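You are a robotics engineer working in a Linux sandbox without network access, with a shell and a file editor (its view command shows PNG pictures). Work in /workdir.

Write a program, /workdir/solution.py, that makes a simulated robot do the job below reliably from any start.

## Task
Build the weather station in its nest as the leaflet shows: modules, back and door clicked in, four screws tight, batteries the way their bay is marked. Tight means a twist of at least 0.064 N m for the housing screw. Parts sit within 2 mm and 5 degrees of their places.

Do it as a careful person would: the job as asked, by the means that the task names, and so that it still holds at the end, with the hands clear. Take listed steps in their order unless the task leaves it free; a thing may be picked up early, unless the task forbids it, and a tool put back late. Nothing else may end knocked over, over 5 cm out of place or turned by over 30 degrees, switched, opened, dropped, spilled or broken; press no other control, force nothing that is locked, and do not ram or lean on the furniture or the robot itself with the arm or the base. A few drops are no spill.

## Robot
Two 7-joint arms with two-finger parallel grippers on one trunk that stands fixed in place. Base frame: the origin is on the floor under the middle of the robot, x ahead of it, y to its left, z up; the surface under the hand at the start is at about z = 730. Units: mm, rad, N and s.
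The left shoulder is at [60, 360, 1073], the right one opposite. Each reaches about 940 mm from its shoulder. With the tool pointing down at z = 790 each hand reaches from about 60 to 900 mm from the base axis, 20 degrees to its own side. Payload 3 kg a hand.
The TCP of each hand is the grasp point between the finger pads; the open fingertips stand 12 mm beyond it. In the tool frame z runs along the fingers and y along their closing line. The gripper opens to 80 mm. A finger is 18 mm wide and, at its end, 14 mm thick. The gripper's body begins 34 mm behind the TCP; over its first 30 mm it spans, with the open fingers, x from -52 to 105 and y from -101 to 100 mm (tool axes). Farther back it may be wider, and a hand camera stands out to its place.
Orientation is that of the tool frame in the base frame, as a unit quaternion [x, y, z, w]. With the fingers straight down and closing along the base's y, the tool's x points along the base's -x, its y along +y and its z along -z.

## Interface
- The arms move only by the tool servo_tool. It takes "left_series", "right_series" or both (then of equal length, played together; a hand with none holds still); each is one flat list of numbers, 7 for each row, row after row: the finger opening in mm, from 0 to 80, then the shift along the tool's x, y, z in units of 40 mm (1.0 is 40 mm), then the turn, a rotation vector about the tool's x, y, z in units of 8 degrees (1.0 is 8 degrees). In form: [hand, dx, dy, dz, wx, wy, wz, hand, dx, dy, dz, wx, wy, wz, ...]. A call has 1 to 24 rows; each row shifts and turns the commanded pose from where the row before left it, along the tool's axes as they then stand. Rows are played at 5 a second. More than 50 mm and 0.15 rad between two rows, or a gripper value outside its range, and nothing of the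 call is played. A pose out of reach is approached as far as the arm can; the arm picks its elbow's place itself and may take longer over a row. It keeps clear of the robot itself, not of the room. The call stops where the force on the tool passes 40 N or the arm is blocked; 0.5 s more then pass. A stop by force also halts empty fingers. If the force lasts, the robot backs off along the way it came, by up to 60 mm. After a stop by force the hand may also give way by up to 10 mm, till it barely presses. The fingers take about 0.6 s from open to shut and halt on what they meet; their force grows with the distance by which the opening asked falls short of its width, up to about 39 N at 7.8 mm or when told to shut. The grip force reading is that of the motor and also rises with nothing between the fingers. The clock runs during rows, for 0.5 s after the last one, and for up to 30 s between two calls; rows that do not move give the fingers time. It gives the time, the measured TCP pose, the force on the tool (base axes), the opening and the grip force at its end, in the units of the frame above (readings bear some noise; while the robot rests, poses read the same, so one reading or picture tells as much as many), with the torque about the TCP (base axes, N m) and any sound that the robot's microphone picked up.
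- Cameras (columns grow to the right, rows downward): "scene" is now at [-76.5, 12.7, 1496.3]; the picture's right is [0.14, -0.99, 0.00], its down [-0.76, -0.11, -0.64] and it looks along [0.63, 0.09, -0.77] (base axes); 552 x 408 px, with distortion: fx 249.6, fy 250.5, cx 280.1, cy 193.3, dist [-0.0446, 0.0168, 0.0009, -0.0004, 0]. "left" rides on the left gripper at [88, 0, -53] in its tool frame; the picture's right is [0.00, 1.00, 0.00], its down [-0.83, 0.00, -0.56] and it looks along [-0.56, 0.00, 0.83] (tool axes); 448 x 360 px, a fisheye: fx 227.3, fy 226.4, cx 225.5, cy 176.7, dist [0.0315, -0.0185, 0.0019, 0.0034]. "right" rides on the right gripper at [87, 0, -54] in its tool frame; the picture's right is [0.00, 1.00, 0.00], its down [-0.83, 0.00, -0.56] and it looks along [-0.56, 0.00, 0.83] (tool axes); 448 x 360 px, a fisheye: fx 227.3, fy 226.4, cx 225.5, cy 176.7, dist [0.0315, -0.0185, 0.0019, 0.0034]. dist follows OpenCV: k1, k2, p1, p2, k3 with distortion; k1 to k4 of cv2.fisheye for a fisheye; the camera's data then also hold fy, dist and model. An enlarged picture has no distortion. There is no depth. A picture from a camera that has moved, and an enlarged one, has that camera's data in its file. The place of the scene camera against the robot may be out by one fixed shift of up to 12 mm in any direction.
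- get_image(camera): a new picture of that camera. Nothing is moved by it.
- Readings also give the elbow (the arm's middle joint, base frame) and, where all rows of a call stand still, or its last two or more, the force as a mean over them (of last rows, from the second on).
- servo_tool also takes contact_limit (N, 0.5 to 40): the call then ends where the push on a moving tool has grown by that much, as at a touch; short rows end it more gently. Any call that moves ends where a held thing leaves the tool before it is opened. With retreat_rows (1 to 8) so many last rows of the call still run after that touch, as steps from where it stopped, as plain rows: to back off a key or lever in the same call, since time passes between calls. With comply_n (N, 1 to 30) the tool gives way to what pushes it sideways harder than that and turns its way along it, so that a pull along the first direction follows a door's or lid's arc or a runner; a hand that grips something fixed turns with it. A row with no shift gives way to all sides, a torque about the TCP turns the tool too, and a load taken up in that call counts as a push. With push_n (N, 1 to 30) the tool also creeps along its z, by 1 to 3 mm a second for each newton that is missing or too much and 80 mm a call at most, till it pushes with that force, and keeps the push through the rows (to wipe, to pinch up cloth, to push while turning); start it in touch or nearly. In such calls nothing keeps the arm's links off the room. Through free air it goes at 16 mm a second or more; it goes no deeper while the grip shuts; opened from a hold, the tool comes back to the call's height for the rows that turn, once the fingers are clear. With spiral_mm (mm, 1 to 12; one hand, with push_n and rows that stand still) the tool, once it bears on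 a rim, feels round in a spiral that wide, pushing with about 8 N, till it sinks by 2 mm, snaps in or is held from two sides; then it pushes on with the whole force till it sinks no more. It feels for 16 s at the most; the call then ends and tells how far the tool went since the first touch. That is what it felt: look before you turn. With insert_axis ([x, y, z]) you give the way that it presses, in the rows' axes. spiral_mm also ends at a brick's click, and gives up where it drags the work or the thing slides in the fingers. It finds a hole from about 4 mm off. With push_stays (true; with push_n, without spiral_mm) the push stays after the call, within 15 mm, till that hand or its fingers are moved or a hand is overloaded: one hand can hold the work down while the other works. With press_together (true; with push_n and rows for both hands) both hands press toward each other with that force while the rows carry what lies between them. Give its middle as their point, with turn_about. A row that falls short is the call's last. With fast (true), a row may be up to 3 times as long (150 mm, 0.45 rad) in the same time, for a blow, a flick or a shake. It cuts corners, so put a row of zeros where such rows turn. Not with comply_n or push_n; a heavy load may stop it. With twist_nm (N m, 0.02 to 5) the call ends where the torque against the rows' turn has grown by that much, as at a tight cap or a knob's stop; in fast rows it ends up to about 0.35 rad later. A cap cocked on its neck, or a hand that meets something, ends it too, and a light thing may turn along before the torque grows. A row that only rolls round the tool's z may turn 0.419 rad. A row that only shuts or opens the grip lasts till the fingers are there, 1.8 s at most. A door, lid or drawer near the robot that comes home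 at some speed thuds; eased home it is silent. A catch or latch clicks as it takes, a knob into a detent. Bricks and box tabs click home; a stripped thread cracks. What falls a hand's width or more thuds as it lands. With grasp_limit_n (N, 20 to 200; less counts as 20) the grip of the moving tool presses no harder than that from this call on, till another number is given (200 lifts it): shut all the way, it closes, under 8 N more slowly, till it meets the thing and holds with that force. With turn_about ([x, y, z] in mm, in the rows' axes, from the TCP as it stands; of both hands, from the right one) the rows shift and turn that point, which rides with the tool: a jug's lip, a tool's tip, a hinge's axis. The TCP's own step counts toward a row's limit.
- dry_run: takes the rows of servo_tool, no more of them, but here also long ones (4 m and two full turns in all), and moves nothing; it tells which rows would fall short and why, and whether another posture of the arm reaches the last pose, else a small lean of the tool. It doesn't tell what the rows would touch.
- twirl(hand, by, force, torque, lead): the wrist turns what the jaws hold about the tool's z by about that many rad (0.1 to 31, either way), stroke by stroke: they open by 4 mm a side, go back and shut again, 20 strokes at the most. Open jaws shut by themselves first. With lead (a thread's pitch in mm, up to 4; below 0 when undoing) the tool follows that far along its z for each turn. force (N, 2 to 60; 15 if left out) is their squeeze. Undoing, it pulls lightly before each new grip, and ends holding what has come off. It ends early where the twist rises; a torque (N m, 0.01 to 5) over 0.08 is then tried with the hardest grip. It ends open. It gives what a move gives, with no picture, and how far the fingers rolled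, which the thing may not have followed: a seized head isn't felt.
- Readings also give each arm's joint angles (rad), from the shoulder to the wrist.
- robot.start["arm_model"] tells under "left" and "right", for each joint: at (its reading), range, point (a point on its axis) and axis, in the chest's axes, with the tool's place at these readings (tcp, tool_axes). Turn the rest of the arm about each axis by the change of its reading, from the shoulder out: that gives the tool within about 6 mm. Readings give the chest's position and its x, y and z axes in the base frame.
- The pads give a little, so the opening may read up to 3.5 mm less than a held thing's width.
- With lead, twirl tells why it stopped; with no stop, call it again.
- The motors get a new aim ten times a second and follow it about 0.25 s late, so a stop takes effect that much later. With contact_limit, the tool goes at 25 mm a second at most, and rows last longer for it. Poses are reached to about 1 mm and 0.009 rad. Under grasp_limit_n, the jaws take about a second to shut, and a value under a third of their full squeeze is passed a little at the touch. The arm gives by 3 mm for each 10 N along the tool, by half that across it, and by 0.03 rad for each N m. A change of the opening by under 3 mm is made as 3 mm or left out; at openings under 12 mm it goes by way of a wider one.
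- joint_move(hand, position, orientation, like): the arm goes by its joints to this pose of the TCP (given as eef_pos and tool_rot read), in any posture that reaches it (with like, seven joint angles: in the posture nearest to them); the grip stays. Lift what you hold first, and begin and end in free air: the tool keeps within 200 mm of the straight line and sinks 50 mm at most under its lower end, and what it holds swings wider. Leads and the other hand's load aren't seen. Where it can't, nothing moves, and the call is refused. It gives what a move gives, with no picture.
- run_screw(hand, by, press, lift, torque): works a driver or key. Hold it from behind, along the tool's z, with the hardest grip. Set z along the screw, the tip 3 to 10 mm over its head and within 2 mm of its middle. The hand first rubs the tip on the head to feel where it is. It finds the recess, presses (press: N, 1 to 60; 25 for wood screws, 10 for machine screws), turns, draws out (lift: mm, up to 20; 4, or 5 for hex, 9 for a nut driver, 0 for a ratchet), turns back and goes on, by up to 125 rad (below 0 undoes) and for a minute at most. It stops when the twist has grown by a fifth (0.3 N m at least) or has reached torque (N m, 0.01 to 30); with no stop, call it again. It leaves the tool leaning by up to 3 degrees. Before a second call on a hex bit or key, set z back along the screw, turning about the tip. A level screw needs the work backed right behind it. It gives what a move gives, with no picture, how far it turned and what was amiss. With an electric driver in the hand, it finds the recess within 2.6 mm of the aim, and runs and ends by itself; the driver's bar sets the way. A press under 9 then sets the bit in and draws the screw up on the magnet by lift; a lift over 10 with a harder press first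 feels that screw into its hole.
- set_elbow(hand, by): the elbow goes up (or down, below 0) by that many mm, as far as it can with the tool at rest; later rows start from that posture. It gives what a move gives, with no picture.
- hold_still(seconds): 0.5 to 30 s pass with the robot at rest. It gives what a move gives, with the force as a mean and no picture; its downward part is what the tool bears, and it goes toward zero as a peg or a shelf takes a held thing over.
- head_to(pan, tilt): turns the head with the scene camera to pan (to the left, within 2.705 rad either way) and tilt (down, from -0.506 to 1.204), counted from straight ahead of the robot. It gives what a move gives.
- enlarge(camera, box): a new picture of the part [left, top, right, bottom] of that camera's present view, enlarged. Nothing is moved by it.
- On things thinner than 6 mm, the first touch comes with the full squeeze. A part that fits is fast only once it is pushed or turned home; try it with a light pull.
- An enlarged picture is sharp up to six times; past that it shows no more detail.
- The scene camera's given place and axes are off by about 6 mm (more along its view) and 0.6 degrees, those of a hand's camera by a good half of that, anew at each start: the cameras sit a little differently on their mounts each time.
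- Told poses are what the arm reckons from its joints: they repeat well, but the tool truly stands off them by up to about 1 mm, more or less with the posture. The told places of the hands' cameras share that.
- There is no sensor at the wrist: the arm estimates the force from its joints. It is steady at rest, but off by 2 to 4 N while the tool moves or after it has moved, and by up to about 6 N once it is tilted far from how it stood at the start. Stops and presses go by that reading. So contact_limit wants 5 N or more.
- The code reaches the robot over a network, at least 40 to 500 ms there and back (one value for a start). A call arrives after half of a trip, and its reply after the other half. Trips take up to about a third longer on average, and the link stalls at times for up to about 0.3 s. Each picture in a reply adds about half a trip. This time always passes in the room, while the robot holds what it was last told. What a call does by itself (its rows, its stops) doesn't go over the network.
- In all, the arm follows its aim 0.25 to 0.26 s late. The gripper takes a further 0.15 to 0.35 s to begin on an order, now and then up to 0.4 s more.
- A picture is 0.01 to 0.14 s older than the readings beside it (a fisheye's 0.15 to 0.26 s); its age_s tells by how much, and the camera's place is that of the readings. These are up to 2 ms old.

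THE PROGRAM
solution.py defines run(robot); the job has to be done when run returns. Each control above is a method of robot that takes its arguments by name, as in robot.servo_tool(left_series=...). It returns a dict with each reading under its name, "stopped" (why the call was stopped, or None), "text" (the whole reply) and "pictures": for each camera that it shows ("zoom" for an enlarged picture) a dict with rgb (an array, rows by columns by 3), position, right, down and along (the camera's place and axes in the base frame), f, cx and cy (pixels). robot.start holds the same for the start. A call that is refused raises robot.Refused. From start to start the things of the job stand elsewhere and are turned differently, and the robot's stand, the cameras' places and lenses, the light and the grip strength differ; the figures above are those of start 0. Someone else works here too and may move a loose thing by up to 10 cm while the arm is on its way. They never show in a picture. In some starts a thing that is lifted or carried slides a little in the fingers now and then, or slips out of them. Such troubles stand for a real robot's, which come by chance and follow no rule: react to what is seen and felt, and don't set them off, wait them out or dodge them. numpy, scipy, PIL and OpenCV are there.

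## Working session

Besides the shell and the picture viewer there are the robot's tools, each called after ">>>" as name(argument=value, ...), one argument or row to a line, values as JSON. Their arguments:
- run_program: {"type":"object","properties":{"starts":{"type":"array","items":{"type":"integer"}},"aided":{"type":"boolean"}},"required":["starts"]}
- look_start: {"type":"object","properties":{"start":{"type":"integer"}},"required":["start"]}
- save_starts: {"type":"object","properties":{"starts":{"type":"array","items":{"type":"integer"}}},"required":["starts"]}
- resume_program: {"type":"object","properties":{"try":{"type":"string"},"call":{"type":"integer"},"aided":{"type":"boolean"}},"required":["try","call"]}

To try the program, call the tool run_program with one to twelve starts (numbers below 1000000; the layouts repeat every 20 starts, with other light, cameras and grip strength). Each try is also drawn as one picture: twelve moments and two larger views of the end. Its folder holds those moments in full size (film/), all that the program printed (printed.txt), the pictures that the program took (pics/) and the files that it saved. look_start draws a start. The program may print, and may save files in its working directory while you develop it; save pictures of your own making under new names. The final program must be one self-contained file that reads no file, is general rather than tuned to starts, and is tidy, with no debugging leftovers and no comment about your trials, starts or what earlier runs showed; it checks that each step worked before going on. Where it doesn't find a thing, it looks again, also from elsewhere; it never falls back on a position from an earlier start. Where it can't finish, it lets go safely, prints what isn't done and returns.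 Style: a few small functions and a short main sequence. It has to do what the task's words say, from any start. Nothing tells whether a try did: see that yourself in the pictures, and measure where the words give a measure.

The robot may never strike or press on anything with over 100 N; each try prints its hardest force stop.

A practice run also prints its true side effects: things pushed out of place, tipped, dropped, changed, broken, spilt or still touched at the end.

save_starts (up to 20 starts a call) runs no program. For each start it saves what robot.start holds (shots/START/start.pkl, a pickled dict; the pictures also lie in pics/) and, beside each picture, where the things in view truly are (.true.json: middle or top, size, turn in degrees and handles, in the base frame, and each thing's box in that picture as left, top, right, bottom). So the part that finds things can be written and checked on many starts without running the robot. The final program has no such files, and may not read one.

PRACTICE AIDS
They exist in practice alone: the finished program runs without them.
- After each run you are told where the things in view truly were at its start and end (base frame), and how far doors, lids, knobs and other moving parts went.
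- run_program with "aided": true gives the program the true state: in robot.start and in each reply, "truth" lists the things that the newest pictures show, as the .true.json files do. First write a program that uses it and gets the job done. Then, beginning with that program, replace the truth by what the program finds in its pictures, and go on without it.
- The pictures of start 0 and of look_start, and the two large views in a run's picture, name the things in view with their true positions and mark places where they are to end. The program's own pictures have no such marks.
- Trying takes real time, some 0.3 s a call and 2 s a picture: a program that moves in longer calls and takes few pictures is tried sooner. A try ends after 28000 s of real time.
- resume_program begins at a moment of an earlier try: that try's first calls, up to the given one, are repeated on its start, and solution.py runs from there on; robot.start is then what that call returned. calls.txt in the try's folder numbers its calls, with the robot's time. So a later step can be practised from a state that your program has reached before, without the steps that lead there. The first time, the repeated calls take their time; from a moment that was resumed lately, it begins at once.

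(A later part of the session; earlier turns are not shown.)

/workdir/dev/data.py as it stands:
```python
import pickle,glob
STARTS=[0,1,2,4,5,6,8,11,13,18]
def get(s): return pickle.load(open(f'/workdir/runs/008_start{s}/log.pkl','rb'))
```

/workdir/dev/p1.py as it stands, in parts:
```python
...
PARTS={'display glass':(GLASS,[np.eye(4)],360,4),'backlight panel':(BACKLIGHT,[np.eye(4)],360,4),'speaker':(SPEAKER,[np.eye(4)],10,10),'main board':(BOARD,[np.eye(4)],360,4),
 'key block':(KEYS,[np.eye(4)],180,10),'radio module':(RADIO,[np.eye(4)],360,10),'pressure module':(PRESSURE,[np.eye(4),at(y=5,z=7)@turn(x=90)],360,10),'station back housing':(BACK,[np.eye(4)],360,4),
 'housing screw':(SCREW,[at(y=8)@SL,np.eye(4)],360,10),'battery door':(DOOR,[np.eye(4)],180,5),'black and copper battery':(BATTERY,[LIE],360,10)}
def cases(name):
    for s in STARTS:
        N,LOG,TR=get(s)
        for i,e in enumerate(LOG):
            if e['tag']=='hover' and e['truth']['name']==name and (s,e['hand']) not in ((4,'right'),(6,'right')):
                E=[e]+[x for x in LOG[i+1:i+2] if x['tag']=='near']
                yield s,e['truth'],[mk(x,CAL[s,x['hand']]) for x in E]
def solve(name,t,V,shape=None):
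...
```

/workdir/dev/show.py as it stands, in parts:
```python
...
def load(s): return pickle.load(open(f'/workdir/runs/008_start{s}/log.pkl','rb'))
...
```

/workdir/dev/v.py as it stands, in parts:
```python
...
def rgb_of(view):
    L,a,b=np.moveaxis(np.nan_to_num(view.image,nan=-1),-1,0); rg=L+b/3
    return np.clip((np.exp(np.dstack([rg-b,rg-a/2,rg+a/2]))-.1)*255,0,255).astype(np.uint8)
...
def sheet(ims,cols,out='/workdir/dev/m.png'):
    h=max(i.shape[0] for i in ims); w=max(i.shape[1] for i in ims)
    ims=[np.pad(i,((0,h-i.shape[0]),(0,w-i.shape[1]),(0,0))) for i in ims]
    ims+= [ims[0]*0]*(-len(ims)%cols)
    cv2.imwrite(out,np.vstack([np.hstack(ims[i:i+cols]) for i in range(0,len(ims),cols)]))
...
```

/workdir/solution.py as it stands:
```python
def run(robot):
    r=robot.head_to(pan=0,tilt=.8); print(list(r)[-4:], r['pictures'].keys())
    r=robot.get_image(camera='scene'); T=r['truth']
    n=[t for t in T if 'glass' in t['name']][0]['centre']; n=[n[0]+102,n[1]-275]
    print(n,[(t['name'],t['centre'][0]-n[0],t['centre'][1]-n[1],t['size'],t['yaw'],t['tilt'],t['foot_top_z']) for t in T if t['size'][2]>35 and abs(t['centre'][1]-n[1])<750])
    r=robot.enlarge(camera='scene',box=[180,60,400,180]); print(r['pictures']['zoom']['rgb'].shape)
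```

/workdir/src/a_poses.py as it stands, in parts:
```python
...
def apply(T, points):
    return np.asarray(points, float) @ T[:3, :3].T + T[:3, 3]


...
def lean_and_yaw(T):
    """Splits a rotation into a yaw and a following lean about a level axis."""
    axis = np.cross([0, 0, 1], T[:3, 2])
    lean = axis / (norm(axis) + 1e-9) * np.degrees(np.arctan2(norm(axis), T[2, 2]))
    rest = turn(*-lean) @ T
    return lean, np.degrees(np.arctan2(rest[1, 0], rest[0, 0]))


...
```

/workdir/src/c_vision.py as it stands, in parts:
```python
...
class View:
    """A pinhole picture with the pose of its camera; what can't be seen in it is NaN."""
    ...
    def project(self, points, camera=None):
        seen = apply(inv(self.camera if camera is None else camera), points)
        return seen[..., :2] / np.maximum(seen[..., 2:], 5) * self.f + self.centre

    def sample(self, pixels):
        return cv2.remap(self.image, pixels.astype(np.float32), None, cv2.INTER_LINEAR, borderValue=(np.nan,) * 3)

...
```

View /workdir/start0/pics/000_scene.png

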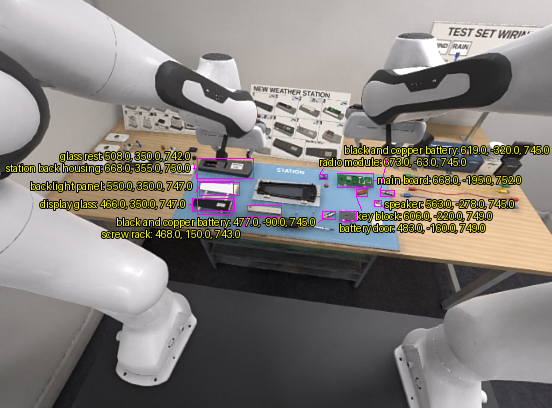

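```bash
cd /workdir && for r in 009 012 016 019 026 029 031 036 040; do echo "=== $r"; sed -n '/^def run(robot)/,$p' runs/${r}_start0/solution.py | head -40; done | cut -c1-220
```

```text
=== 009
def run(robot):
    L,R=Arm(robot,'left'),Arm(robot,'right')
    X,Y=568,75
    R.move(P(480,-350,950,0))
    for name,x in (('glass',466),('backlight',550)):
        pick(L,x,345.3,746,-90,60)
        L.move(P(X,Y+10.3,840,-90),P(X,Y+10.3,780,-90)); L.touch(P(X,Y+10.3,766,-90)); say(L,'touch')
        L.move(at(z=1)@L.pose); tr(zoom(L,[X,Y,750],100),name); L.grip(52); say(L,'open'); L.move(P(X,Y+10.3,860,-90)); tr(zoom(L,[X,Y,750],130),name)
    L.move(P(480,400,950,0))
    pick(R,563,-278,747.4,0,30)
    R.move(P(X,Y-96,840,0),P(X,Y-96,778,0)); R.touch(P(X,Y-96,766,0)); say(R,'touch'); tr(zoom(R,[X,Y-96,750],40),'speaker'); R.grip(22); R.move(P(X,Y-96,850,0)); tr(zoom(R,[X,Y-96,750],40),'speaker')
    pick(R,668,-195,746,90,70)
    R.move(P(X,Y-3.15,840,90),P(X,Y-3.15,780,90)); R.touch(P(X,Y-3.15,766,90)); say(R,'touch'); tr(zoom(R,[X,Y,750],100),'board'); R.grip(66); R.move(P(X,Y,850,90)); tr(zoom(R,[X,Y,750],100),'main board')
    for name,x,y,yaw,w,tip,sy in (('pressure',626,-79,35,30,743,-58.9),('radio',673,-63,-158+180,46,743,-31),('key',606,-220,24,56,744,-2.1)):
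        pick(R,x,y,tip,yaw,w)
        R.move(P(X,Y+sy,840,90),P(X,Y+sy,785,90)); R.touch(P(X,Y+sy,770,90)); say(R,'touch'); tr(zoom(R,[X,Y+sy,760],30),name)
        R.play([np.zeros(6)]*8,push_n=25,spiral_mm=2); say(R,'push'); R.resync(); tr(zoom(R,[X,Y+sy,760],30),name)
        R.grip(R.width+10); R.move(P(X,Y,850,90)); tr(zoom(R,[X,Y-30,760],50),name)
=== 012
def run(robot):
    L,R=Arm(robot,'left'),Arm(robot,'right')
    X,Y=567,74
    try:
        R.jaws=0; R.move(P(X,73,800,90)); R.touch(P(X,73,785,90)); say(R,'touch key'); press(R); R.move(P(X,73,840,90)); tr(zoom(R,[X,Y-30,760],50),'key','main board')
        pick(R,544,-92,743,41,30); sy=-58.9
        R.move(P(X-.7,Y+sy,840,90),P(X-.7,Y+sy,785,90)); R.touch(P(X-.7,Y+sy,770,90)); say(R,'touch'); tr(zoom(R,[X,Y+sy,760],30),'pressure')
        press(R); tr(zoom(R,[X,Y+sy,760],30),'pressure')
        R.grip(R.width+10); R.move(P(X,Y,850,90)); tr(zoom(R,[X,Y-30,760],50),'pressure','front h')
        R.move(P(480,-350,950,0))
        L.jaws=80
        L.move(P(668,365,860,-90)); zoom(L,[668,355,750],130); L.move(P(668,365,790,-90)); L.move(P(668,365,760,-90),step=8); L.grip(0); say(L,'grip'); L.move(P(668,365,850,-90)); tr(zoom(L,[668,355,830],130),'back h')
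        L.move(P(X,Y+10,850,-90),P(X,Y+10,806,-90)); tr(zoom(L,[X,Y,780],130),'back h'); L.touch(P(X,Y+10,775,-90)); say(L,'touch'); tr(zoom(L,[X,Y,780],130),'back h')
        press(L); tr(zoom(L,[X,Y,780],130),'back h','front h'); L.grip(80); L.move(P(X,Y,900,-90));  tr(zoom(L,[X,Y,780],130),'back h','front h')
    except Trouble as e: print(e)
=== 016
def run(robot):
    L,R=Arm(robot,'left'),Arm(robot,'right')
    X,Y=567,74
    try:
        pick(R,544,-92,743,41,30); sy=-58.9
        R.move(P(X-.7,Y+sy,840,90),P(X-.7,Y+sy,785,90)); R.touch(P(X-.7,Y+sy,770,90)); say(R,'touch'); tr(zoom(R,[X,Y+sy,760],30),'pressure')
        press(R,20); tr(zoom(R,[X,Y+sy,760],30),'pressure'); up(R,9)
        R.grip(R.width+10); up(R,30); R.move(P(X,Y,850,90)); tr(zoom(R,[X,Y-30,760],50),'pressure','front h')
        R.move(P(480,-350,950,0))
        L.jaws=80
        L.move(P(668,365,860,-90)); zoom(L,[668,355,750],130); L.move(P(668,365,790,-90)); L.move(P(668,365,760,-90),step=8); L.grip(0); say(L,'grip'); L.move(P(668,365,850,-90)); tr(zoom(L,[668,355,830],130),'back h')
        L.move(P(X,Y+10,850,-90),P(X,Y+10,806,-90)); tr(zoom(L,[X,Y,780],130),'back h'); L.touch(P(X,Y+10,775,-90)); say(L,'touch'); tr(zoom(L,[X,Y,780],130),'back h')
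        press(L,20); tr(zoom(L,[X,Y,780],130),'back h','front h'); up(L,9); L.grip(80); up(L,100);  tr(zoom(L,[X,Y,780],130),'back h','front h')
    except Trouble as e: print(e)
=== 019
def run(robot):
    L,R=Arm(robot,'left'),Arm(robot,'right')
    X,Y=567,75
    x,y=X-18,Y+106
    for k in range(3):
        L.read(robot.twirl(hand='left',by=31 if k==0 else 3,force=20,torque=.08,lead=.7)); say(L,'twirl'); print(L.reply['left_wrist_torque'],L.reply['time']); trs(zoom(L,[x,y,785],20))
=== 026
def run(robot):
    L,R=Arm(robot,'left'),Arm(robot,'right')
    X,Y=567,75
    x,y=X-18,Y+106
    L.jaws=0
    L.move(at(x=1.5,z=-2)@L.pose); print(trs(zoom(L,[x,y,790],20)))
    for k in range(5):
        t=L.reply['time']; L.read(robot.run_screw(hand='left',by=60,press=10,lift=4,torque=.09)); say(L,'run %.0f s'%(L.reply['time']-t)); print(lean_and_yaw(L.pose@DOWN),trs(zoom(L,[x,y,790],20)))
        if L.reply['stopped']: break
=== 029
def run(robot):
    L,R=Arm(robot,'left'),Arm(robot,'right')
    X,Y=567,75
    x,y=X-18,Y+106
    L.jaws=0
    for k in range(6):
        t=L.reply['time']; L.read(robot.run_screw(hand='left',by=60,press=10,lift=4,torque=.09)); say(L,'run %.0f s'%(L.reply['time']-t)); print(lean_and_yaw(L.pose@DOWN),trs(zoom(L,[x,y,790],20)))
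        if L.reply['stopped']: break
=== 031
def run(robot):
    L,R=Arm(robot,'left'),Arm(robot,'right')
    try:
        L.grip(16); up(L,60); L.jaws=50; L.move(P(480,300,1050,-90))
        R.jaws=55; R.move(P(417,15,880,90)); R.move(P(417,15,790,90)); R.move(P(417,15,752,90),step=8); R.grip(0); say(R,'grip')
        R.move(P(418,15,930,90)); A=at(450,0,930)@turn(x=86.6)@turn(z=90)@DOWN; R.move(A)
        L.move(P(450,0,1050,-90)); L.move(P(450,0,1015,-90)); L.move(P(450,0,978,-90),step=8)
        L.grip(0); say(L,'grip'); R.grip(55); R.move(A@at(z=-60)); R.move(P(450,-300,950,90))
        print(trs(zoom(L,apply(L.pose,[0,0,174]),12)))
        x,y=547,180
        L.move(P(x,y+20,990,-90)); L.move(P(x+10,y,964,-90)); zoom(L,[x,y,785],12); L.move(P(x,y,964,-90)); print(trs(zoom(L,[x,y,785],12)))
    except Trouble as e: print(e); print(L.reply['text'][-500:]); print(R.reply['text'][-500:])
=== 036
def run(robot):
    L,R=Arm(robot,'left'),Arm(robot,'right')
    try:
        L.jaws=30; up(L,80)
        L.move(P(477,-90,900,-90)); 
        pick(L,477,-90,743,124,30); trb(zoom(L,L.pose[:3,3]-[0,0,10],40))
        x,y=557,140.2
        L.move(P(500,0,850,-90),P(x,y,830,-90)); 
        L.move(P(x,y,800,-90)); trb(zoom(L,[567,141,775],40))
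        print(L.touch(P(x,y,780,-90))); say(L,'touch'); trb(zoom(L,[567,141,775],40))
        L.grip(22); L.move(P(x,y,830,-90)); trb(zoom(L,[567,141,775],40))
        L.grip(0); L.move(P(x+1.5,y,830,0),P(x+1.5,y,803,0)); print(L.touch(P(x+1.5,y,775,0))); say(L,'touch')
        press(L,20); up(L,50);  trb(zoom(L,[567,141,775],40))
        L.move(P(500,400,950,-90))
        R.move(P(619,-320,900,78))
        pick(R,619,-320,743,78-180,30); trb(zoom(R,R.pose[:3,3]-[0,0,10],40))
        x,y=575,140.2; H=R
        H.move(P(550,0,850,90),P(x,y,830,90)); 
        H.move(P(x,y,800,90)); trb(zoom(H,[567,141,775],40))
        print(H.touch(P(x,y,780,90))); say(H,'touch'); trb(zoom(H,[567,141,775],40))
        H.grip(22); H.move(P(x,y,830,90)); trb(zoom(H,[567,141,775],40))
        H.grip(0); H.move(P(x-1.5,y,830,0),P(x-1.5,y,803,0)); print(H.touch(P(x-1.5,y,775,0))); say(H,'touch')
        press(H,20); up(H,50);  trb(zoom(H,[567,141,775],40))
    except Trouble as e: print(e); print(L.reply['text'][-500:]); print(R.reply['text'][-500:])
=== 040
def run(robot):
    L,R=Arm(robot,'left'),Arm(robot,'right')
    try:
        R.jaws=0; L.jaws=16
        A=at(450,0,930)@turn(x=80)@turn(z=90)@DOWN; R.aim=A
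        top=np.array([450,11.2,947])
        L.move(P(*top+[0,0,7.5],-90),step=6); say(L,'at'); zoom(L,top,25)
        L.grip(0); say(L,'grip'); say(R,'r'); R.grip(14); R.move(A@at(x=15),A@at(x=15,z=-60),step=15); trb(zoom(L,top,20)); R.move(P(450,-300,950,90))
        x,y=585,181
        L.move(P(x,y,850,-90),P(x,y,806,-90)); trb(zoom(L,[x,y,785],15))
        for z in (803,801,799,797,795):
            L.move(P(x,y,z,-90),step=1,settle=3); say(L,'z%d'%z)
        trb(zoom(L,[x,y,785],15))
    except Trouble as e: print(e); print(L.reply['text'][-500:]); print(R.reply['text'][-500:]); trb(zoom(L,[x,y,785],15))
```

```bash
cd /workdir && ls runs/040_start0 runs/041_start4 runs/041_start4/pics; cat runs/041_start4/printed.txt | cut -c1-1500; python3 -c "
import pickle
d=pickle.load(open('shots/0/start.pkl','rb'))
print(d.keys()); print(d['text'][:1500])
print({k:(v if k!='rgb' else v.shape) for k,v in d['pictures']['left'].items()})
print(d['arm_model']['left'])
"
```

```text
runs/040_start0:
calls.txt
film
film.png
pics
printed.txt
solution.py

runs/041_start4:
calls.txt
film
film.png
pics
printed.txt
solution.py

runs/041_start4/pics:
000_left.json
000_left.png
000_right.json
000_right.png
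000_scene.json
000_scene.png
002_scene.json
002_scene.png
003_zoom.json
003_zoom.png
['chest axes', 'head pan, tilt', 'truth', 'pictures'] dict_keys([])
[668.0, -25.0] []
(411, 552, 3)
dict_keys(['stopped', 'text', 'time', 'left_eef_pos', 'left_tool_rot', 'left_contact_force', 'left_wrist_torque', 'left_opening', 'left_gripper_force', 'left_joint angles', 'left_elbow', 'right_eef_pos', 'right_tool_rot', 'right_contact_force', 'right_wrist_torque', 'right_opening', 'right_gripper_force', 'right_joint angles', 'right_elbow', 'chest position', 'chest axes', 'head pan, tilt', 'pictures', 'arm_model'])
time: 0.0
left_eef_pos: [489.7, 234.4, 992.0]
left_tool_rot: [0.0, 1.0, 0.0, 0.0]
left_contact_force: [0.0, 0.0, 0.0]
left_wrist_torque: [0.0, 0.0, 0.0]
left_opening: 80.1
left_gripper_force: 0.1
left_joint angles: [0.173, -0.19, 0.112, 2.506, 0.03, 0.824, 0.262]
left_elbow: [79.0, 347.1, 1399.1]
right_eef_pos: [504.7, -178.3, 1046.6]
right_tool_rot: [0.0, 1.0, 0.0, 0.0]
right_contact_force: [0.0, 0.0, 0.0]
right_wrist_torque: [0.0, 0.0, 0.0]
right_opening: 80.1
right_gripper_force: 0.1
right_joint angles: [0.288, -0.173, 0.098, 2.332, 0.021, 0.983, 0.372]
right_elbow: [83.0, -345.1, 1397.9]
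chest position: [-0.2, 0.1, 1073.2]
chest axes: [[1.0, 0.0, 0.0], [0.0, 1.0, 0.0], [0.0, 0.0, 1.0]]
head pan, tilt: [0.145, 0.874]
{'position': array([ 402.3,  234.7, 1044.7]), 'right': array([2.e-04, 1.e+00, 2.e-04]), 'down': array([ 8.272e-01, -2.000e-04,  5.620e-01]), 'along': array([ 5.620e-01,  2.000e-04, -8.272e-01]), 'f': 227.3, 'cx': 225.5, 'cy': 176.7, 'fy': 226.4, 'dist': array([ 0.0315, -0.0185,  0.0019,  0.0034]), 'model': 'fisheye', 'age_s': 0.221, 'rgb': (360, 448, 3)}
{'at': [0.17226, -0.19094, 0.1117, 2.50664, 0.02897, 0.82414, 0.26197], 'range': [[-2.86234, 2.86234], [-1.72788, 1.72788], [-2.86234, 2.86234], [0.10472, 3.03687], [-2.86234, 2.86234], [-0.57596, 3.12414], [-3.64774, 2.07694]], 'point': [[60.0, 360.0, 0.0], [60.0, 360.0, 0.0], [0.9, 370.3, 310.3], [78.7, 347.4, 325.8], [404.5, 257.5, 125.8], [404.5, 257.5, 125.8], [489.6, 234.6, 18.9]], 'axis': [[0.0, 0.0, -1.0], [0.1714, 0.9852, 0.0], [0.1869, -0.0325, -0.9818], [0.278, 0.9603, 0.0211], [-0.7094, 0.1905, 0.6786], [0.2592, 0.9658, -0.0002], [-0.0008, 0.0004, 1.0]], 'slides': [False, False, False, False, False, False, False], 'tcp': [489.7, 234.6, -81.1], 'tool_axes': [[-1.0, 0.0002, -0.0008], [0.0002, 1.0, -0.0004], [0.0008, -0.0004, -1.0]]}
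```

View /workdir/runs/041_start4/pics/003_zoom.png

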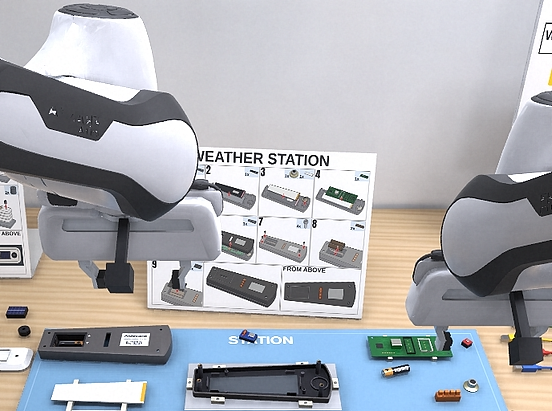

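```bash
cd /workdir && python3 -c "
import sys; sys.path.insert(0,'dev')
from data import *
for s in STARTS:
    N,LOG,TR=get(s)
    seen=set()
    for t in TR:
        if any(w in t['name'] for w in ('leaflet','driver','roof','cradle','rack','rest')) and t['name'] not in seen and s in (0,4):
            seen.add(t['name']); print(s,t['name'],[round(a-b) for a,b in zip(t['centre'],[N[0],N[1],0])],t['size'],t['yaw'],t.get('tilt'),t['foot_top_z'])
    print(s,N,[(round(t['centre'][0]-N[0]),round(t['centre'][1]-N[1]),t['yaw'],t['size']) for t in TR if 'leaflet' in t['name']][:1])
"; cat runs/040_start0/calls.txt | tail -30 | cut -c1-200; cat runs/040_start0/printed.txt | cut -c1-250
```

```text
0 screw rack [-100, 75, 743] [24.0, 128.0, 11.0] 0.0 0 [738.0, 749.0]
0 glass rest [-60, 275, 742] [98.0, 150.0, 8.0] -90.0 0 [738.0, 746.0]
0 cover rest [-85, -235, 742] [40.0, 48.0, 8.0] -90.0 0 [738.0, 746.0]
0 circuit board rest [100, -270, 742] [88.0, 64.0, 8.0] -90.0 0 [738.0, 746.0]
0 [568.  75. 745.] []
1 [618.  75. 745.] []
2 [518.  25. 745.] []
4 cover rest [-85, -235, 742] [40.0, 48.0, 8.0] -90.0 0 [738.0, 746.0]
4 battery cradle [-95, -340, 742] [40.0, 68.0, 8.0] -90.0 0 [738.0, 746.0]
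4 cross screwdriver [-150, -85, 753] [204.0, 34.0, 31.0] -90.0 0 [738.0, 769.0]
4 screw rack [-100, 75, 743] [24.0, 128.0, 11.0] 0.0 0 [738.0, 749.0]
4 glass rest [-60, 275, 742] [98.0, 150.0, 8.0] -90.0 0 [738.0, 746.0]
4 shield roof [77, 473, 738] [116.0, 58.0, 16.0] -90.0 0 [730.0, 746.0]
4 circuit board rest [100, -270, 742] [88.0, 64.0, 8.0] -90.0 0 [738.0, 746.0]
4 [668. -25. 745.] []
5 [668. -75. 745.] []
6 [618. -25. 745.] []
8 [668. -75. 745.] []
11 [618.  75. 745.] []
13 [568. 125. 745.] []
18 [668. 125. 745.] []
236 706.1 s servo_tool
237 706.4 s enlarge
238 712.1 s servo_tool
239 713.5 s servo_tool
240 716.5 s servo_tool
241 717.0 s enlarge
242 717.4 s dry_run
243 717.7 s dry_run
244 718.1 s dry_run
245 718.4 s dry_run
246 718.7 s dry_run
247 718.9 s dry_run
248 721.1 s servo_tool
249 721.5 s enlarge
250 721.9 s enlarge
251 724.0 s servo_tool
252 724.3 s enlarge
253 725.9 s servo_tool
254 727.2 s servo_tool
255 729.4 s servo_tool
256 729.8 s enlarge
257 733.2 s servo_tool
258 735.8 s servo_tool
259 736.1 s enlarge
260 738.5 s servo_tool
261 740.5 s servo_tool
262 742.5 s servo_tool
263 744.5 s servo_tool
264 746.5 s servo_tool
265 746.8 s enlarge
at [449.6  11.3 954.3] w 16.1 F [-2.4  1.1  0.5] g 0.1 | 
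grip [449.6  11.3 954.4] w 5.9 F [-2.3  1.1  0.5] g 39.3 | 
r [449.4  -0.6 929.1] w 1.5 F [-2.2 -0.5  3. ] g 38.8 | 2.71 times; it has an f, cx and cy of its own
     [([450.0, 11.0, 939.0], -76.0, 0)]
     [([584.0, 181.0, 790.0], -76.0, 0)]
z803 [584.5 181.3 803. ] w 5.9 F [-0.3  1.4 -0.4] g 39.5 | 
z801 [584.5 181.1 800.8] w 5.9 F [-0.1  1.2 -0.3] g 39.0 | 
z799 [584.5 181.3 798.5] w 5.9 F [0.3 1.1 0.1] g 39.0 | 
z797 [584.6 181.  795.5] w 5.9 F [-0.5  0.8  0.5] g 39.2 | 
z795 [584.7 181.  795.4] w 5.9 F [-0.7  1.5  3. ] g 39.3 | 
     [([585.0, 181.0, 780.0], -76.0, 0)]
```

```bash
cd /workdir/dev && cat > t.py <<'EOF'
from p1 import *
ims=[]
for s,t,V in cases('station back housing'):
    sc,T,q=solve('station back housing',t,V)
    print(s,round(sc,2),round(q,2),T[:3,3],lean_and_yaw(T),len(V))
    v=V[0]
    g=np.dstack(np.meshgrid(np.arange(-22,22,.2),np.arange(98,36,-.2))+(np.full((310,220),7.),))
    im=View(v.sample(v.project(apply(T,g))),0,0,(0,0))
    ims.append((255*(rgb_of(im)/255.)**.6).astype(np.uint8))
sheet(ims,5)
EOF
python3 t.py
```

```text
0 0.42 0.68 [667.14 354.14 738.14] (array([-0.44,  0.69,  0.  ]), np.float64(-0.2693030634375198)) 2
1 0.51 0.55 [716.58 354.59 737.4 ] (array([-0.44,  0.82,  0.  ]), np.float64(-0.17477480692155478)) 2
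2 0.5 0.83 [670.7  336.   734.58] (array([-0.28,  1.59,  0.  ]), np.float64(98.45934449238662)) 1
4 0.47 0.67 [766.98 254.32 737.32] (array([-0.62,  0.32,  0.  ]), np.float64(-0.17181162853733933)) 2
5 0.33 0.78 [828.37 263.27 735.42] (array([ 0.29,  3.72, -0.  ]), np.float64(-93.86902450417534)) 1
6 0.49 0.65 [716.67 254.89 737.46] (array([-0.28, -0.2 ,  0.  ]), np.float64(-0.42035680326894664)) 2
8 0.38 0.61 [767.37 205.2  737.04] (array([ 0.17,  1.12, -0.  ]), np.float64(0.023074158882889353)) 2
11 0.43 0.64 [718.53 355.61 736.93] (array([ 0.4,  0.7, -0. ]), np.float64(-0.36859852195445675)) 2
13 0.47 0.71 [668.14 406.56 736.89] (array([ 0.12, -0.02,  0.  ]), np.float64(0.16393627917361123)) 2
18 0.4 0.68 [766.54 405.79 736.88] (array([ 0.05,  0.62, -0.  ]), np.float64(-0.03466622317415304)) 2
```

View /workdir/dev/m.png

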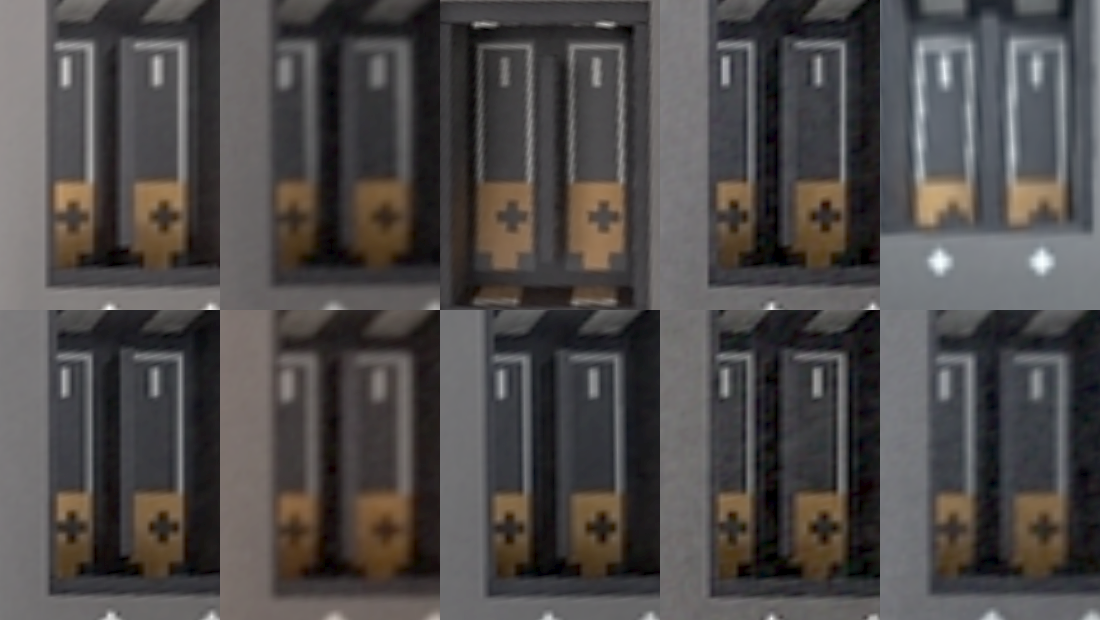

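```bash
cd /workdir/dev && cat > t.py <<'EOF'
from p1 import *
ims=[]
def add(v,txt):
    im=(255*(rgb_of(v)/255.)**.7).astype(np.uint8); im=cv2.resize(im,(330,330),interpolation=cv2.INTER_AREA); cv2.putText(im,txt,(3,14),0,.45,(0,0,255),1); ims.append(im)
for name,ss in (('radio module',(2,6,13)),('black and copper battery',(11,)),('battery door',(0,)),('pressure module',(1,2,8,0))):
    for s,t,V in cases(name):
        if s in ss and (name[:5]!='black' or t['tilt']): print(s,t); add(V[-1],f'{s} {name}')
sheet(ims,4)
EOF
python3 t.py | cut -c1-260; cd ..; for r in 018 019 020 034; do cat runs/${r}_start0/printed.txt | cut -c1-420 | head -12; done; ls runs/031_start0/pics | tail
```

```text
2 {'name': 'radio module', 'centre': [406.0, -400.0, 741.0], 'size': [18.0, 30.0, 14.0], 'yaw': 6.0, 'tilt': 16, 'foot_top_z': [730.0, 752.0]}
13 {'name': 'radio module', 'centre': [519.0, -298.0, 742.0], 'size': [18.0, 30.0, 14.0], 'yaw': 132.0, 'tilt': 17, 'foot_top_z': [730.0, 753.0]}
11 {'name': 'black and copper battery', 'centre': [554.0, -349.0, 742.0], 'size': [50.0, 14.0, 14.0], 'yaw': 61.0, 'tilt': 46, 'foot_top_z': [727.0, 757.0]}
0 {'name': 'battery door', 'centre': [483.0, -160.0, 749.0], 'size': [59.0, 38.0, 6.0], 'yaw': -90.0, 'tilt': 0, 'foot_top_z': [746.0, 751.0]}
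0 {'name': 'pressure module', 'centre': [626.0, -79.0, 744.0], 'size': [14.0, 14.0, 12.0], 'yaw': 35.0, 'tilt': 0, 'foot_top_z': [738.0, 750.0]}
1 {'name': 'pressure module', 'centre': [794.0, -195.0, 737.0], 'size': [14.0, 14.0, 12.0], 'yaw': 163.0, 'tilt': 90, 'foot_top_z': [730.0, 744.0]}
2 {'name': 'pressure module', 'centre': [374.0, -392.0, 737.0], 'size': [14.0, 14.0, 12.0], 'yaw': -179.0, 'tilt': 90, 'foot_top_z': [730.0, 744.0]}
8 {'name': 'pressure module', 'centre': [506.0, -499.0, 737.0], 'size': [14.0, 14.0, 12.0], 'yaw': 100.0, 'tilt': 90, 'foot_top_z': [730.0, 744.0]}
grip [468.2 201.4 766.3] w 6.2 F [-0.9  1.3  1.9] g 39.4 | 
     T housing screw [468.0, 201.0, 824.0] -90.0 1
     T housing screw [461.0, -20.0, 741.0] 108.0 80
     T housing screw [471.0, 28.0, 741.0] -156.0 80
     T housing screw [484.0, -35.0, 741.0] -127.0 80
     T screw rack [468.0, 150.0, 743.0] 0.0 0
     T housing screw [549.0, 181.0, 794.0] -90.0 1
     T housing screw [461.0, -20.0, 741.0] 108.0 80
     T housing screw [471.0, 28.0, 741.0] -156.0 80
     T housing screw [484.0, -35.0, 741.0] -127.0 80
     T screw rack [468.0, 150.0, 743.0] 0.0 0
touch [549.2 181.1 797. ] w 6.2 F [-2.   0.9  1.2] g 39.3 | stopped in row 20 (left hand): the force on the tool changed by as much as was asked; 
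twirl [547.5 178.8 795.7] w 13.2 F [ 1.3 -0.1 -0.1] g 0.1 | fingers rolled: 15.882 strokes: 6
[-0.12, 0.06, 0.0] 378.7
    T {'name': 'housing screw', 'centre': [547.0, 180.0, 777.0], 'size': [7.0, 7.0, 16.0], 'yaw': 113.0, 'tilt': 0, 'foot_top_z': [769.0, 785.0]}
twirl [547.1 179.3 796. ] w 13.2 F [-2.2 -0.9  0. ] g 0.1 | fingers rolled: 3.002 strokes: 3
[-0.1, -0.35, 0.12] 401.5
    T {'name': 'housing screw', 'centre': [547.0, 180.0, 777.0], 'size': [7.0, 7.0, 16.0], 'yaw': -60.0, 'tilt': 0, 'foot_top_z': [769.0, 785.0]}
twirl [547.4 179.3 795.8] w 13.2 F [0.9 0.7 0.9] g 0.1 | fingers rolled: 3.002 strokes: 3
[-0.09, 0.14, 0.17] 425.4
    T {'name': 'housing screw', 'centre': [547.0, 180.0, 777.0], 'size': [7.0, 7.0, 16.0], 'yaw': 127.0, 'tilt': 0, 'foot_top_z': [769.0, 785.0]}
down [547.3 179.4 793.2] w 13.2 F [0.6 0.6 1.7] g 0.0 | 
twirl [547.7 179.  794.3] w 13.2 F [-0.8 -0.7 -0.2] g 0.0 | fingers rolled: 12.008 strokes: 7
[0.05, -0.13, 0.17] 493.9
    T [548.0, 179.0, 776.0] -79.0 0
twirl [547.4 179.4 795.3] w 13.2 F [-0.7 -0.5  0.9] g 0.1 | fingers rolled: 12.008 strokes: 5
[-0.06, -0.31, 0.08] 550.7
    T [547.0, 180.0, 776.0] -79.0 0
up 80 [545.5 177.7 875. ] w 30.1 F [-1.3  1.6 -1.2] g 0.0 | 
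     T battery door [483.0, -160.0, 749.0] -90.0 0
     T black and copper battery [477.0, -90.0, 745.0] 124.0 0
     T black and copper battery [619.0, -320.0, 745.0] 78.0 0
     T battery cradle [473.0, -265.0, 742.0] -90.0 0
grip [478.3 -89.5 753.6] w 13.0 F [-0.8  1.3  2.4] g 39.0 | 
     T station back housing [566.0, 74.0, 768.0] -90.0 0
     T battery door [483.0, -160.0, 749.0] -90.0 0
     T black and copper battery [559.0, 142.0, 822.0] 90.0 3
     T black and copper battery [619.0, -320.0, 745.0] 78.0 0
     T battery cradle [473.0, -265.0, 742.0] -90.0 0
True
198_zoom.json
198_zoom.png
216_zoom.json
216_zoom.png
219_zoom.json
219_zoom.png
221_zoom.json
221_zoom.png
```

View /workdir/dev/m.png

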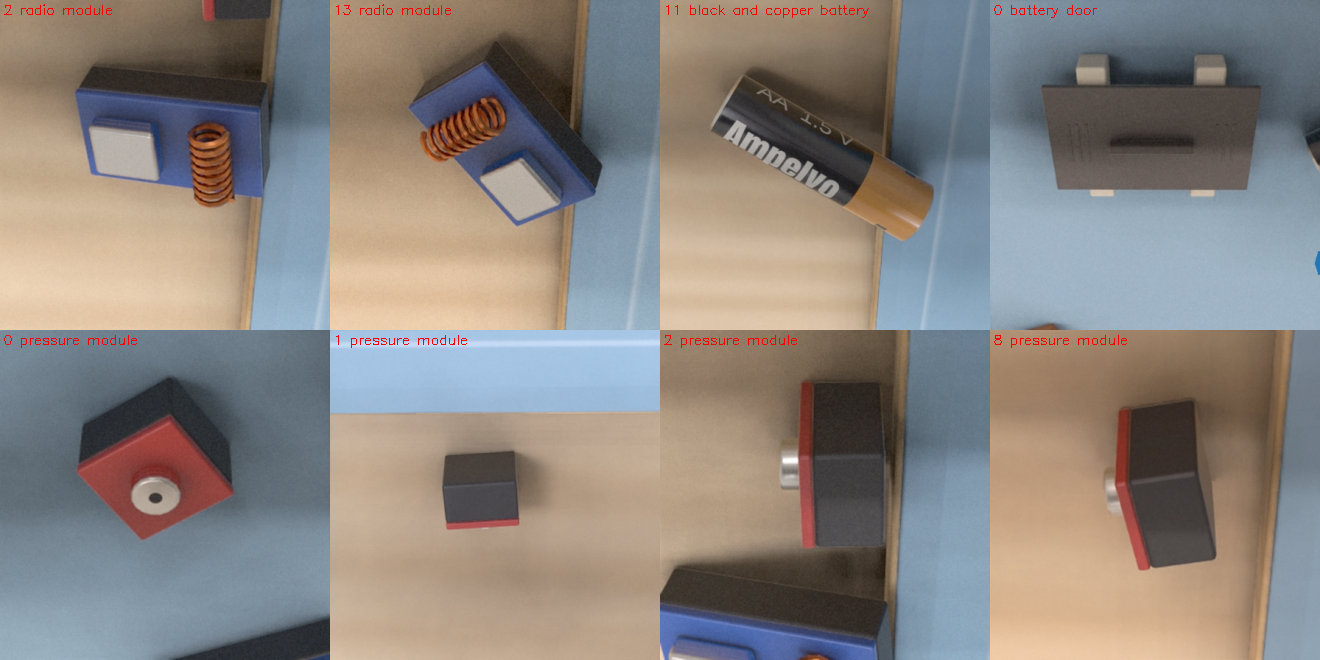

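```bash
cd /workdir; for r in 021 022 023 025 026 027 028 030 031 032 033; do echo "== $r"; grep -o "robot\.\(twirl\|run_screw\)([^)]*)" runs/${r}_start0/solution.py | head -3; cat runs/${r}_start0/printed.txt | cut -c1-330 | tail -7; done; grep -i "front housing\|assembly nest" truth.txt | head -4 | cut -c1-300
```

```text
== 021
turn yaw 126.0 [547.4 179.5 793.1] [-0.23, -0.29, 0.18] [-0.9  0.7 -0.2] 5.9 None []
    T [547.0, 180.0, 776.0] -79.0 0
turn yaw 118.2 [547.6 179.5 793. ] [-0.21, -0.2, 0.16] [-0.5  0.5 -0.2] 5.9 None []
    T [547.0, 180.0, 776.0] -79.0 0
turn yaw 110.0 [547.9 179.5 793. ] [-0.13, -0.24, 0.19] [-1.1 -0.5  0.1] 5.9 None []
    T [548.0, 180.0, 776.0] -79.0 0
open yaw 110.0 [547.9 179.5 793. ] [-0.11, -0.23, 0.15] [-1.1 -0.5 -0.1] 13.0 None []
== 022
robot.twirl(hand='left',by=1.5,force=60,torque=t,lead=.7)
    T [547.0, 179.0, 776.0] -79.0 0
twirl 0.08 from z 793.1 [547.  178.8 794. ] w 12.8 F [-1.3  0.5 -2.4] g 0.1 | fingers rolled: 0.559 strokes: 2 stopped: the twist at the wrist rose to the torque asked for
    T [547.0, 179.0, 776.0] -79.0 0
twirl 0.1 from z 793.0 [547.1 178.6 794.1] w 12.5 F [-1.6  2.  -0.9] g 0.1 | fingers rolled: 1.501 strokes: 3
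    T [548.0, 179.0, 776.0] -79.0 0
twirl 0.15 from z 792.8 [547.6 178.1 793.9] w 12.5 F [-0.1  0.5 -1.2] g 0.0 | fingers rolled: 1.501 strokes: 2
    T [547.0, 179.0, 776.0] -80.0 0
== 023
robot.twirl(hand='left',by=by,force=f,torque=t,lead=.7*np.sign(by)
3 0.02 fingers rolled: 0.0 strokes: 2 stopped: the twist at the wrist rose to the torque asked for [([547.0, 179.0, 776.0], -79.0)]
3 0.03 fingers rolled: 0.017 strokes: 2 stopped: the twist at the wrist rose to the torque asked for [([547.0, 179.0, 776.0], -79.0)]
3 0.04 fingers rolled: 0.035 strokes: 2 stopped: the twist at the wrist rose to the torque asked for [([547.0, 179.0, 776.0], -79.0)]
3 0.05 fingers rolled: 0.035 strokes: 2 stopped: the twist at the wrist rose to the torque asked for [([547.0, 179.0, 776.0], -79.0)]
3 0.06 fingers rolled: 0.035 strokes: 2 stopped: the twist at the wrist rose to the torque asked for [([547.0, 179.0, 776.0], -79.0)]
3 0.07 fingers rolled: 0.209 strokes: 2 stopped: the twist at the wrist rose to the torque asked for [([547.0, 179.0, 776.0], -79.0)]
3 0.08 fingers rolled: 1.1 strokes: 4 stopped: the twist at the wrist rose to the torque asked for [([549.0, 179.0, 776.0], -80.0)]
== 025
[('housing screw', [549.0, 181.0, 780.0], -90.0, 0), ('cross screwdriver', [450.0, 1.0, 906.0], -176.0, 90)]
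above [451.1  -0.7 986.9] w 50.2 F [-1.5  0.8  0.4] g 0.0 | 
[('housing screw', [549.0, 181.0, 780.0], -90.0, 0), ('cross screwdriver', [450.0, 1.0, 907.0], -175.0, 90)]
grip [451.2  -0.7 987. ] w 32.8 F [-1.1  0.9  0.5] g 38.6 | 
alone [451.2  -0.7 987. ] w 32.8 F [-1.1  0.9  0.5] g 38.6 | 
[('housing screw', [549.0, 181.0, 780.0], -90.0, 0), ('cross screwdriver', [450.0, 1.0, 906.0], -174.0, 90)]
[('housing screw', [549.0, 181.0, 780.0], -90.0, 0), ('cross screwdriver', [549.0, 182.0, 898.0], -174.0, 90)]
== 026
robot.run_screw(hand='left',by=60,press=10,lift=4,torque=.09)
[(' screw', [549.0, 181.0, 780.0], -90.0, 0), ('driver', [551.0, 182.0, 897.0], 1.0, 90)]
run 30 s [551.1 189.5 948.3] w 31.5 F [-0.2 -0.8 -2.9] g 39.1 | turned: 0.087 stopped: the bit has slid off the head
(array([-2.3, -0.2,  0. ]), np.float64(-74.15224063371238)) [(' screw', [549.0, 181.0, 780.0], -90.0, 0), ('driver', [552.0, 188.0, 869.0], -57.0, 89)]
== 027
robot.run_screw(hand='left',by=60,press=10,lift=4,torque=.09)
[(' screw', [549.0, 181.0, 780.0], -90.0, 0), ('driver', [548.0, 175.0, 897.0], 1.0, 90)]
run 63 s [551.1 185.8 963.1] w 31.2 F [ 0.7  0.3 -2. ] g 38.9 | turned: 0.0 stopped: the bit has found no recess
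(array([-2.6, -1.3,  0. ]), np.float64(-58.053532583535066)) [(' screw', [550.0, 180.0, 780.0], -93.0, 0), ('driver', [552.0, 186.0, 884.0], -33.0, 90)]
== 028
up 60 [549.  180.9 857.3] w 16.1 F [-0.5  1.3 -1. ] g 0.1 | 
grip [417.   15.1 752.4] w 27.9 F [-0.3  2.3  0.1] g 38.5 | 
[(' screw', [549.0, 181.0, 780.0], -90.0, 0), ('driver', [451.0, -2.0, 906.0], -86.0, 87)]
grip [451.2  -0.6 976.7] w 33.2 F [-2.1 -1.5  0.3] g 39.0 | 
[(' screw', [549.0, 181.0, 780.0], -90.0, 0), ('driver', [451.0, -2.0, 906.0], -85.0, 86)]
[(' screw', [549.0, 181.0, 780.0], -90.0, 0), ('driver', [550.0, 180.0, 896.0], -84.0, 86)]
== 030
[(' screw', [549.0, 181.0, 780.0], -144.0, 0), ('driver', [549.0, 180.0, 890.0], -163.0, 86)]
turn -175 [550.5 180.  961. ] w 33.2 F [-0.4  0.7  0.8] g 38.9 | stopped in row 3 (left hand): the torque grew by the amount asked; the commanded pose is now the measured one
[(' screw', [549.0, 180.0, 780.0], -144.0, 0), ('driver', [548.0, 180.0, 890.0], -174.0, 86)]
turn -176 [550.5 180.  961.3] w 33.2 F [ 0.3  1.  -1.1] g 38.9 | stopped in row 2 (left hand): the torque grew by the amount asked; the commanded pose is now the measured one
[(' screw', [549.0, 181.0, 780.0], -144.0, 0), ('driver', [548.0, 180.0, 890.0], -176.0, 86)]
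turn -179 [549.9 179.7 959.8] w 33.2 F [-0.7  0.7 -0.4] g 39.0 | stopped in row 3 (left hand): the torque grew by the amount asked; the commanded pose is now the measured one
[(' screw', [549.0, 181.0, 780.0], -144.0, 0), ('driver', [547.0, 180.0, 889.0], -177.0, 86)]
== 031
up 60 [546.  178.6 854.7] w 16.3 F [-0.1  1.4  0.2] g 0.0 | 
grip [417.1  15.1 752.5] w 27.9 F [-0.8 -0.1 -0.9] g 38.5 | 
grip [450.4  -0.3 978.1] w 33.2 F [0.4 0.7 0.2] g 39.2 | 
[(' screw', [547.0, 180.0, 776.0], -79.0, 0), ('driver', [450.0, -2.0, 906.0], -85.0, 87)]
[(' screw', [547.0, 180.0, 776.0], -79.0, 0), ('driver', [547.0, 178.0, 892.0], -83.0, 87)]
== 032
robot.run_screw(hand='left',by=3,press=10,lift=4,torque=0.09)
right_elbow: [48.0, -295.1, 1393.0]
chest position: [-0.2, 0.2, 1073.2]
chest axes: [[1.0, 0.0, 0.0], [0.0, 1.0, -0.0001], [0.0, 0.0001, 1.0]]
head pan, tilt: [0.145, 0.874]
turned: 0.0
stopped: the twist has grown
[(' screw', [548.0, 180.0, 776.0], -90.0, 0), ('driver', [547.0, 178.0, 884.0], -95.0, 86)]
== 033
robot.run_screw(hand='left',**k)
up 10 [550.2 183.6 965.7] w 33.0 F [-2.7  0.6 -1.5] g 38.4 | 
{'by': 10, 'press': 10, 'lift': 4, 'torque': 0.3} [547.2 183.  954.7] w 33.0 F [-1.7 -0.1 -1.5] g 37.2 | turned: 0.0 stopped: the bit has found no recess
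   t 985.0 [ -0.9  -0.6 -81.5] [(' screw', [549.0, 176.0, 776.0], -105.0, 0), ('driver', [548.0, 182.0, 883.0], -73.0, 87)]
up 10 [547.1 183.  964.7] w 33.0 F [-0.6  0.2 -2. ] g 37.8 | 
{'by': 10, 'press': 10, 'lift': 4, 'torque': 0.4} [545.3 183.1 954.4] w 32.8 F [-1.7  1.4 -1.3] g 36.6 | turned: 0.0 stopped: the bit has found no recess
   t 1051.6 [ -0.9  -0.8 -82.1] [(' screw', [549.0, 176.0, 776.0], -105.0, 0), ('driver', [546.0, 181.0, 883.0], -77.0, 87)]
up 10 [545.3 183.1 964.3] w 32.8 F [-1.2  1.2 -1.3] g 37.0 | 
    station front housing [668.0, -75.0, 761.0]  -90.0 0 
```

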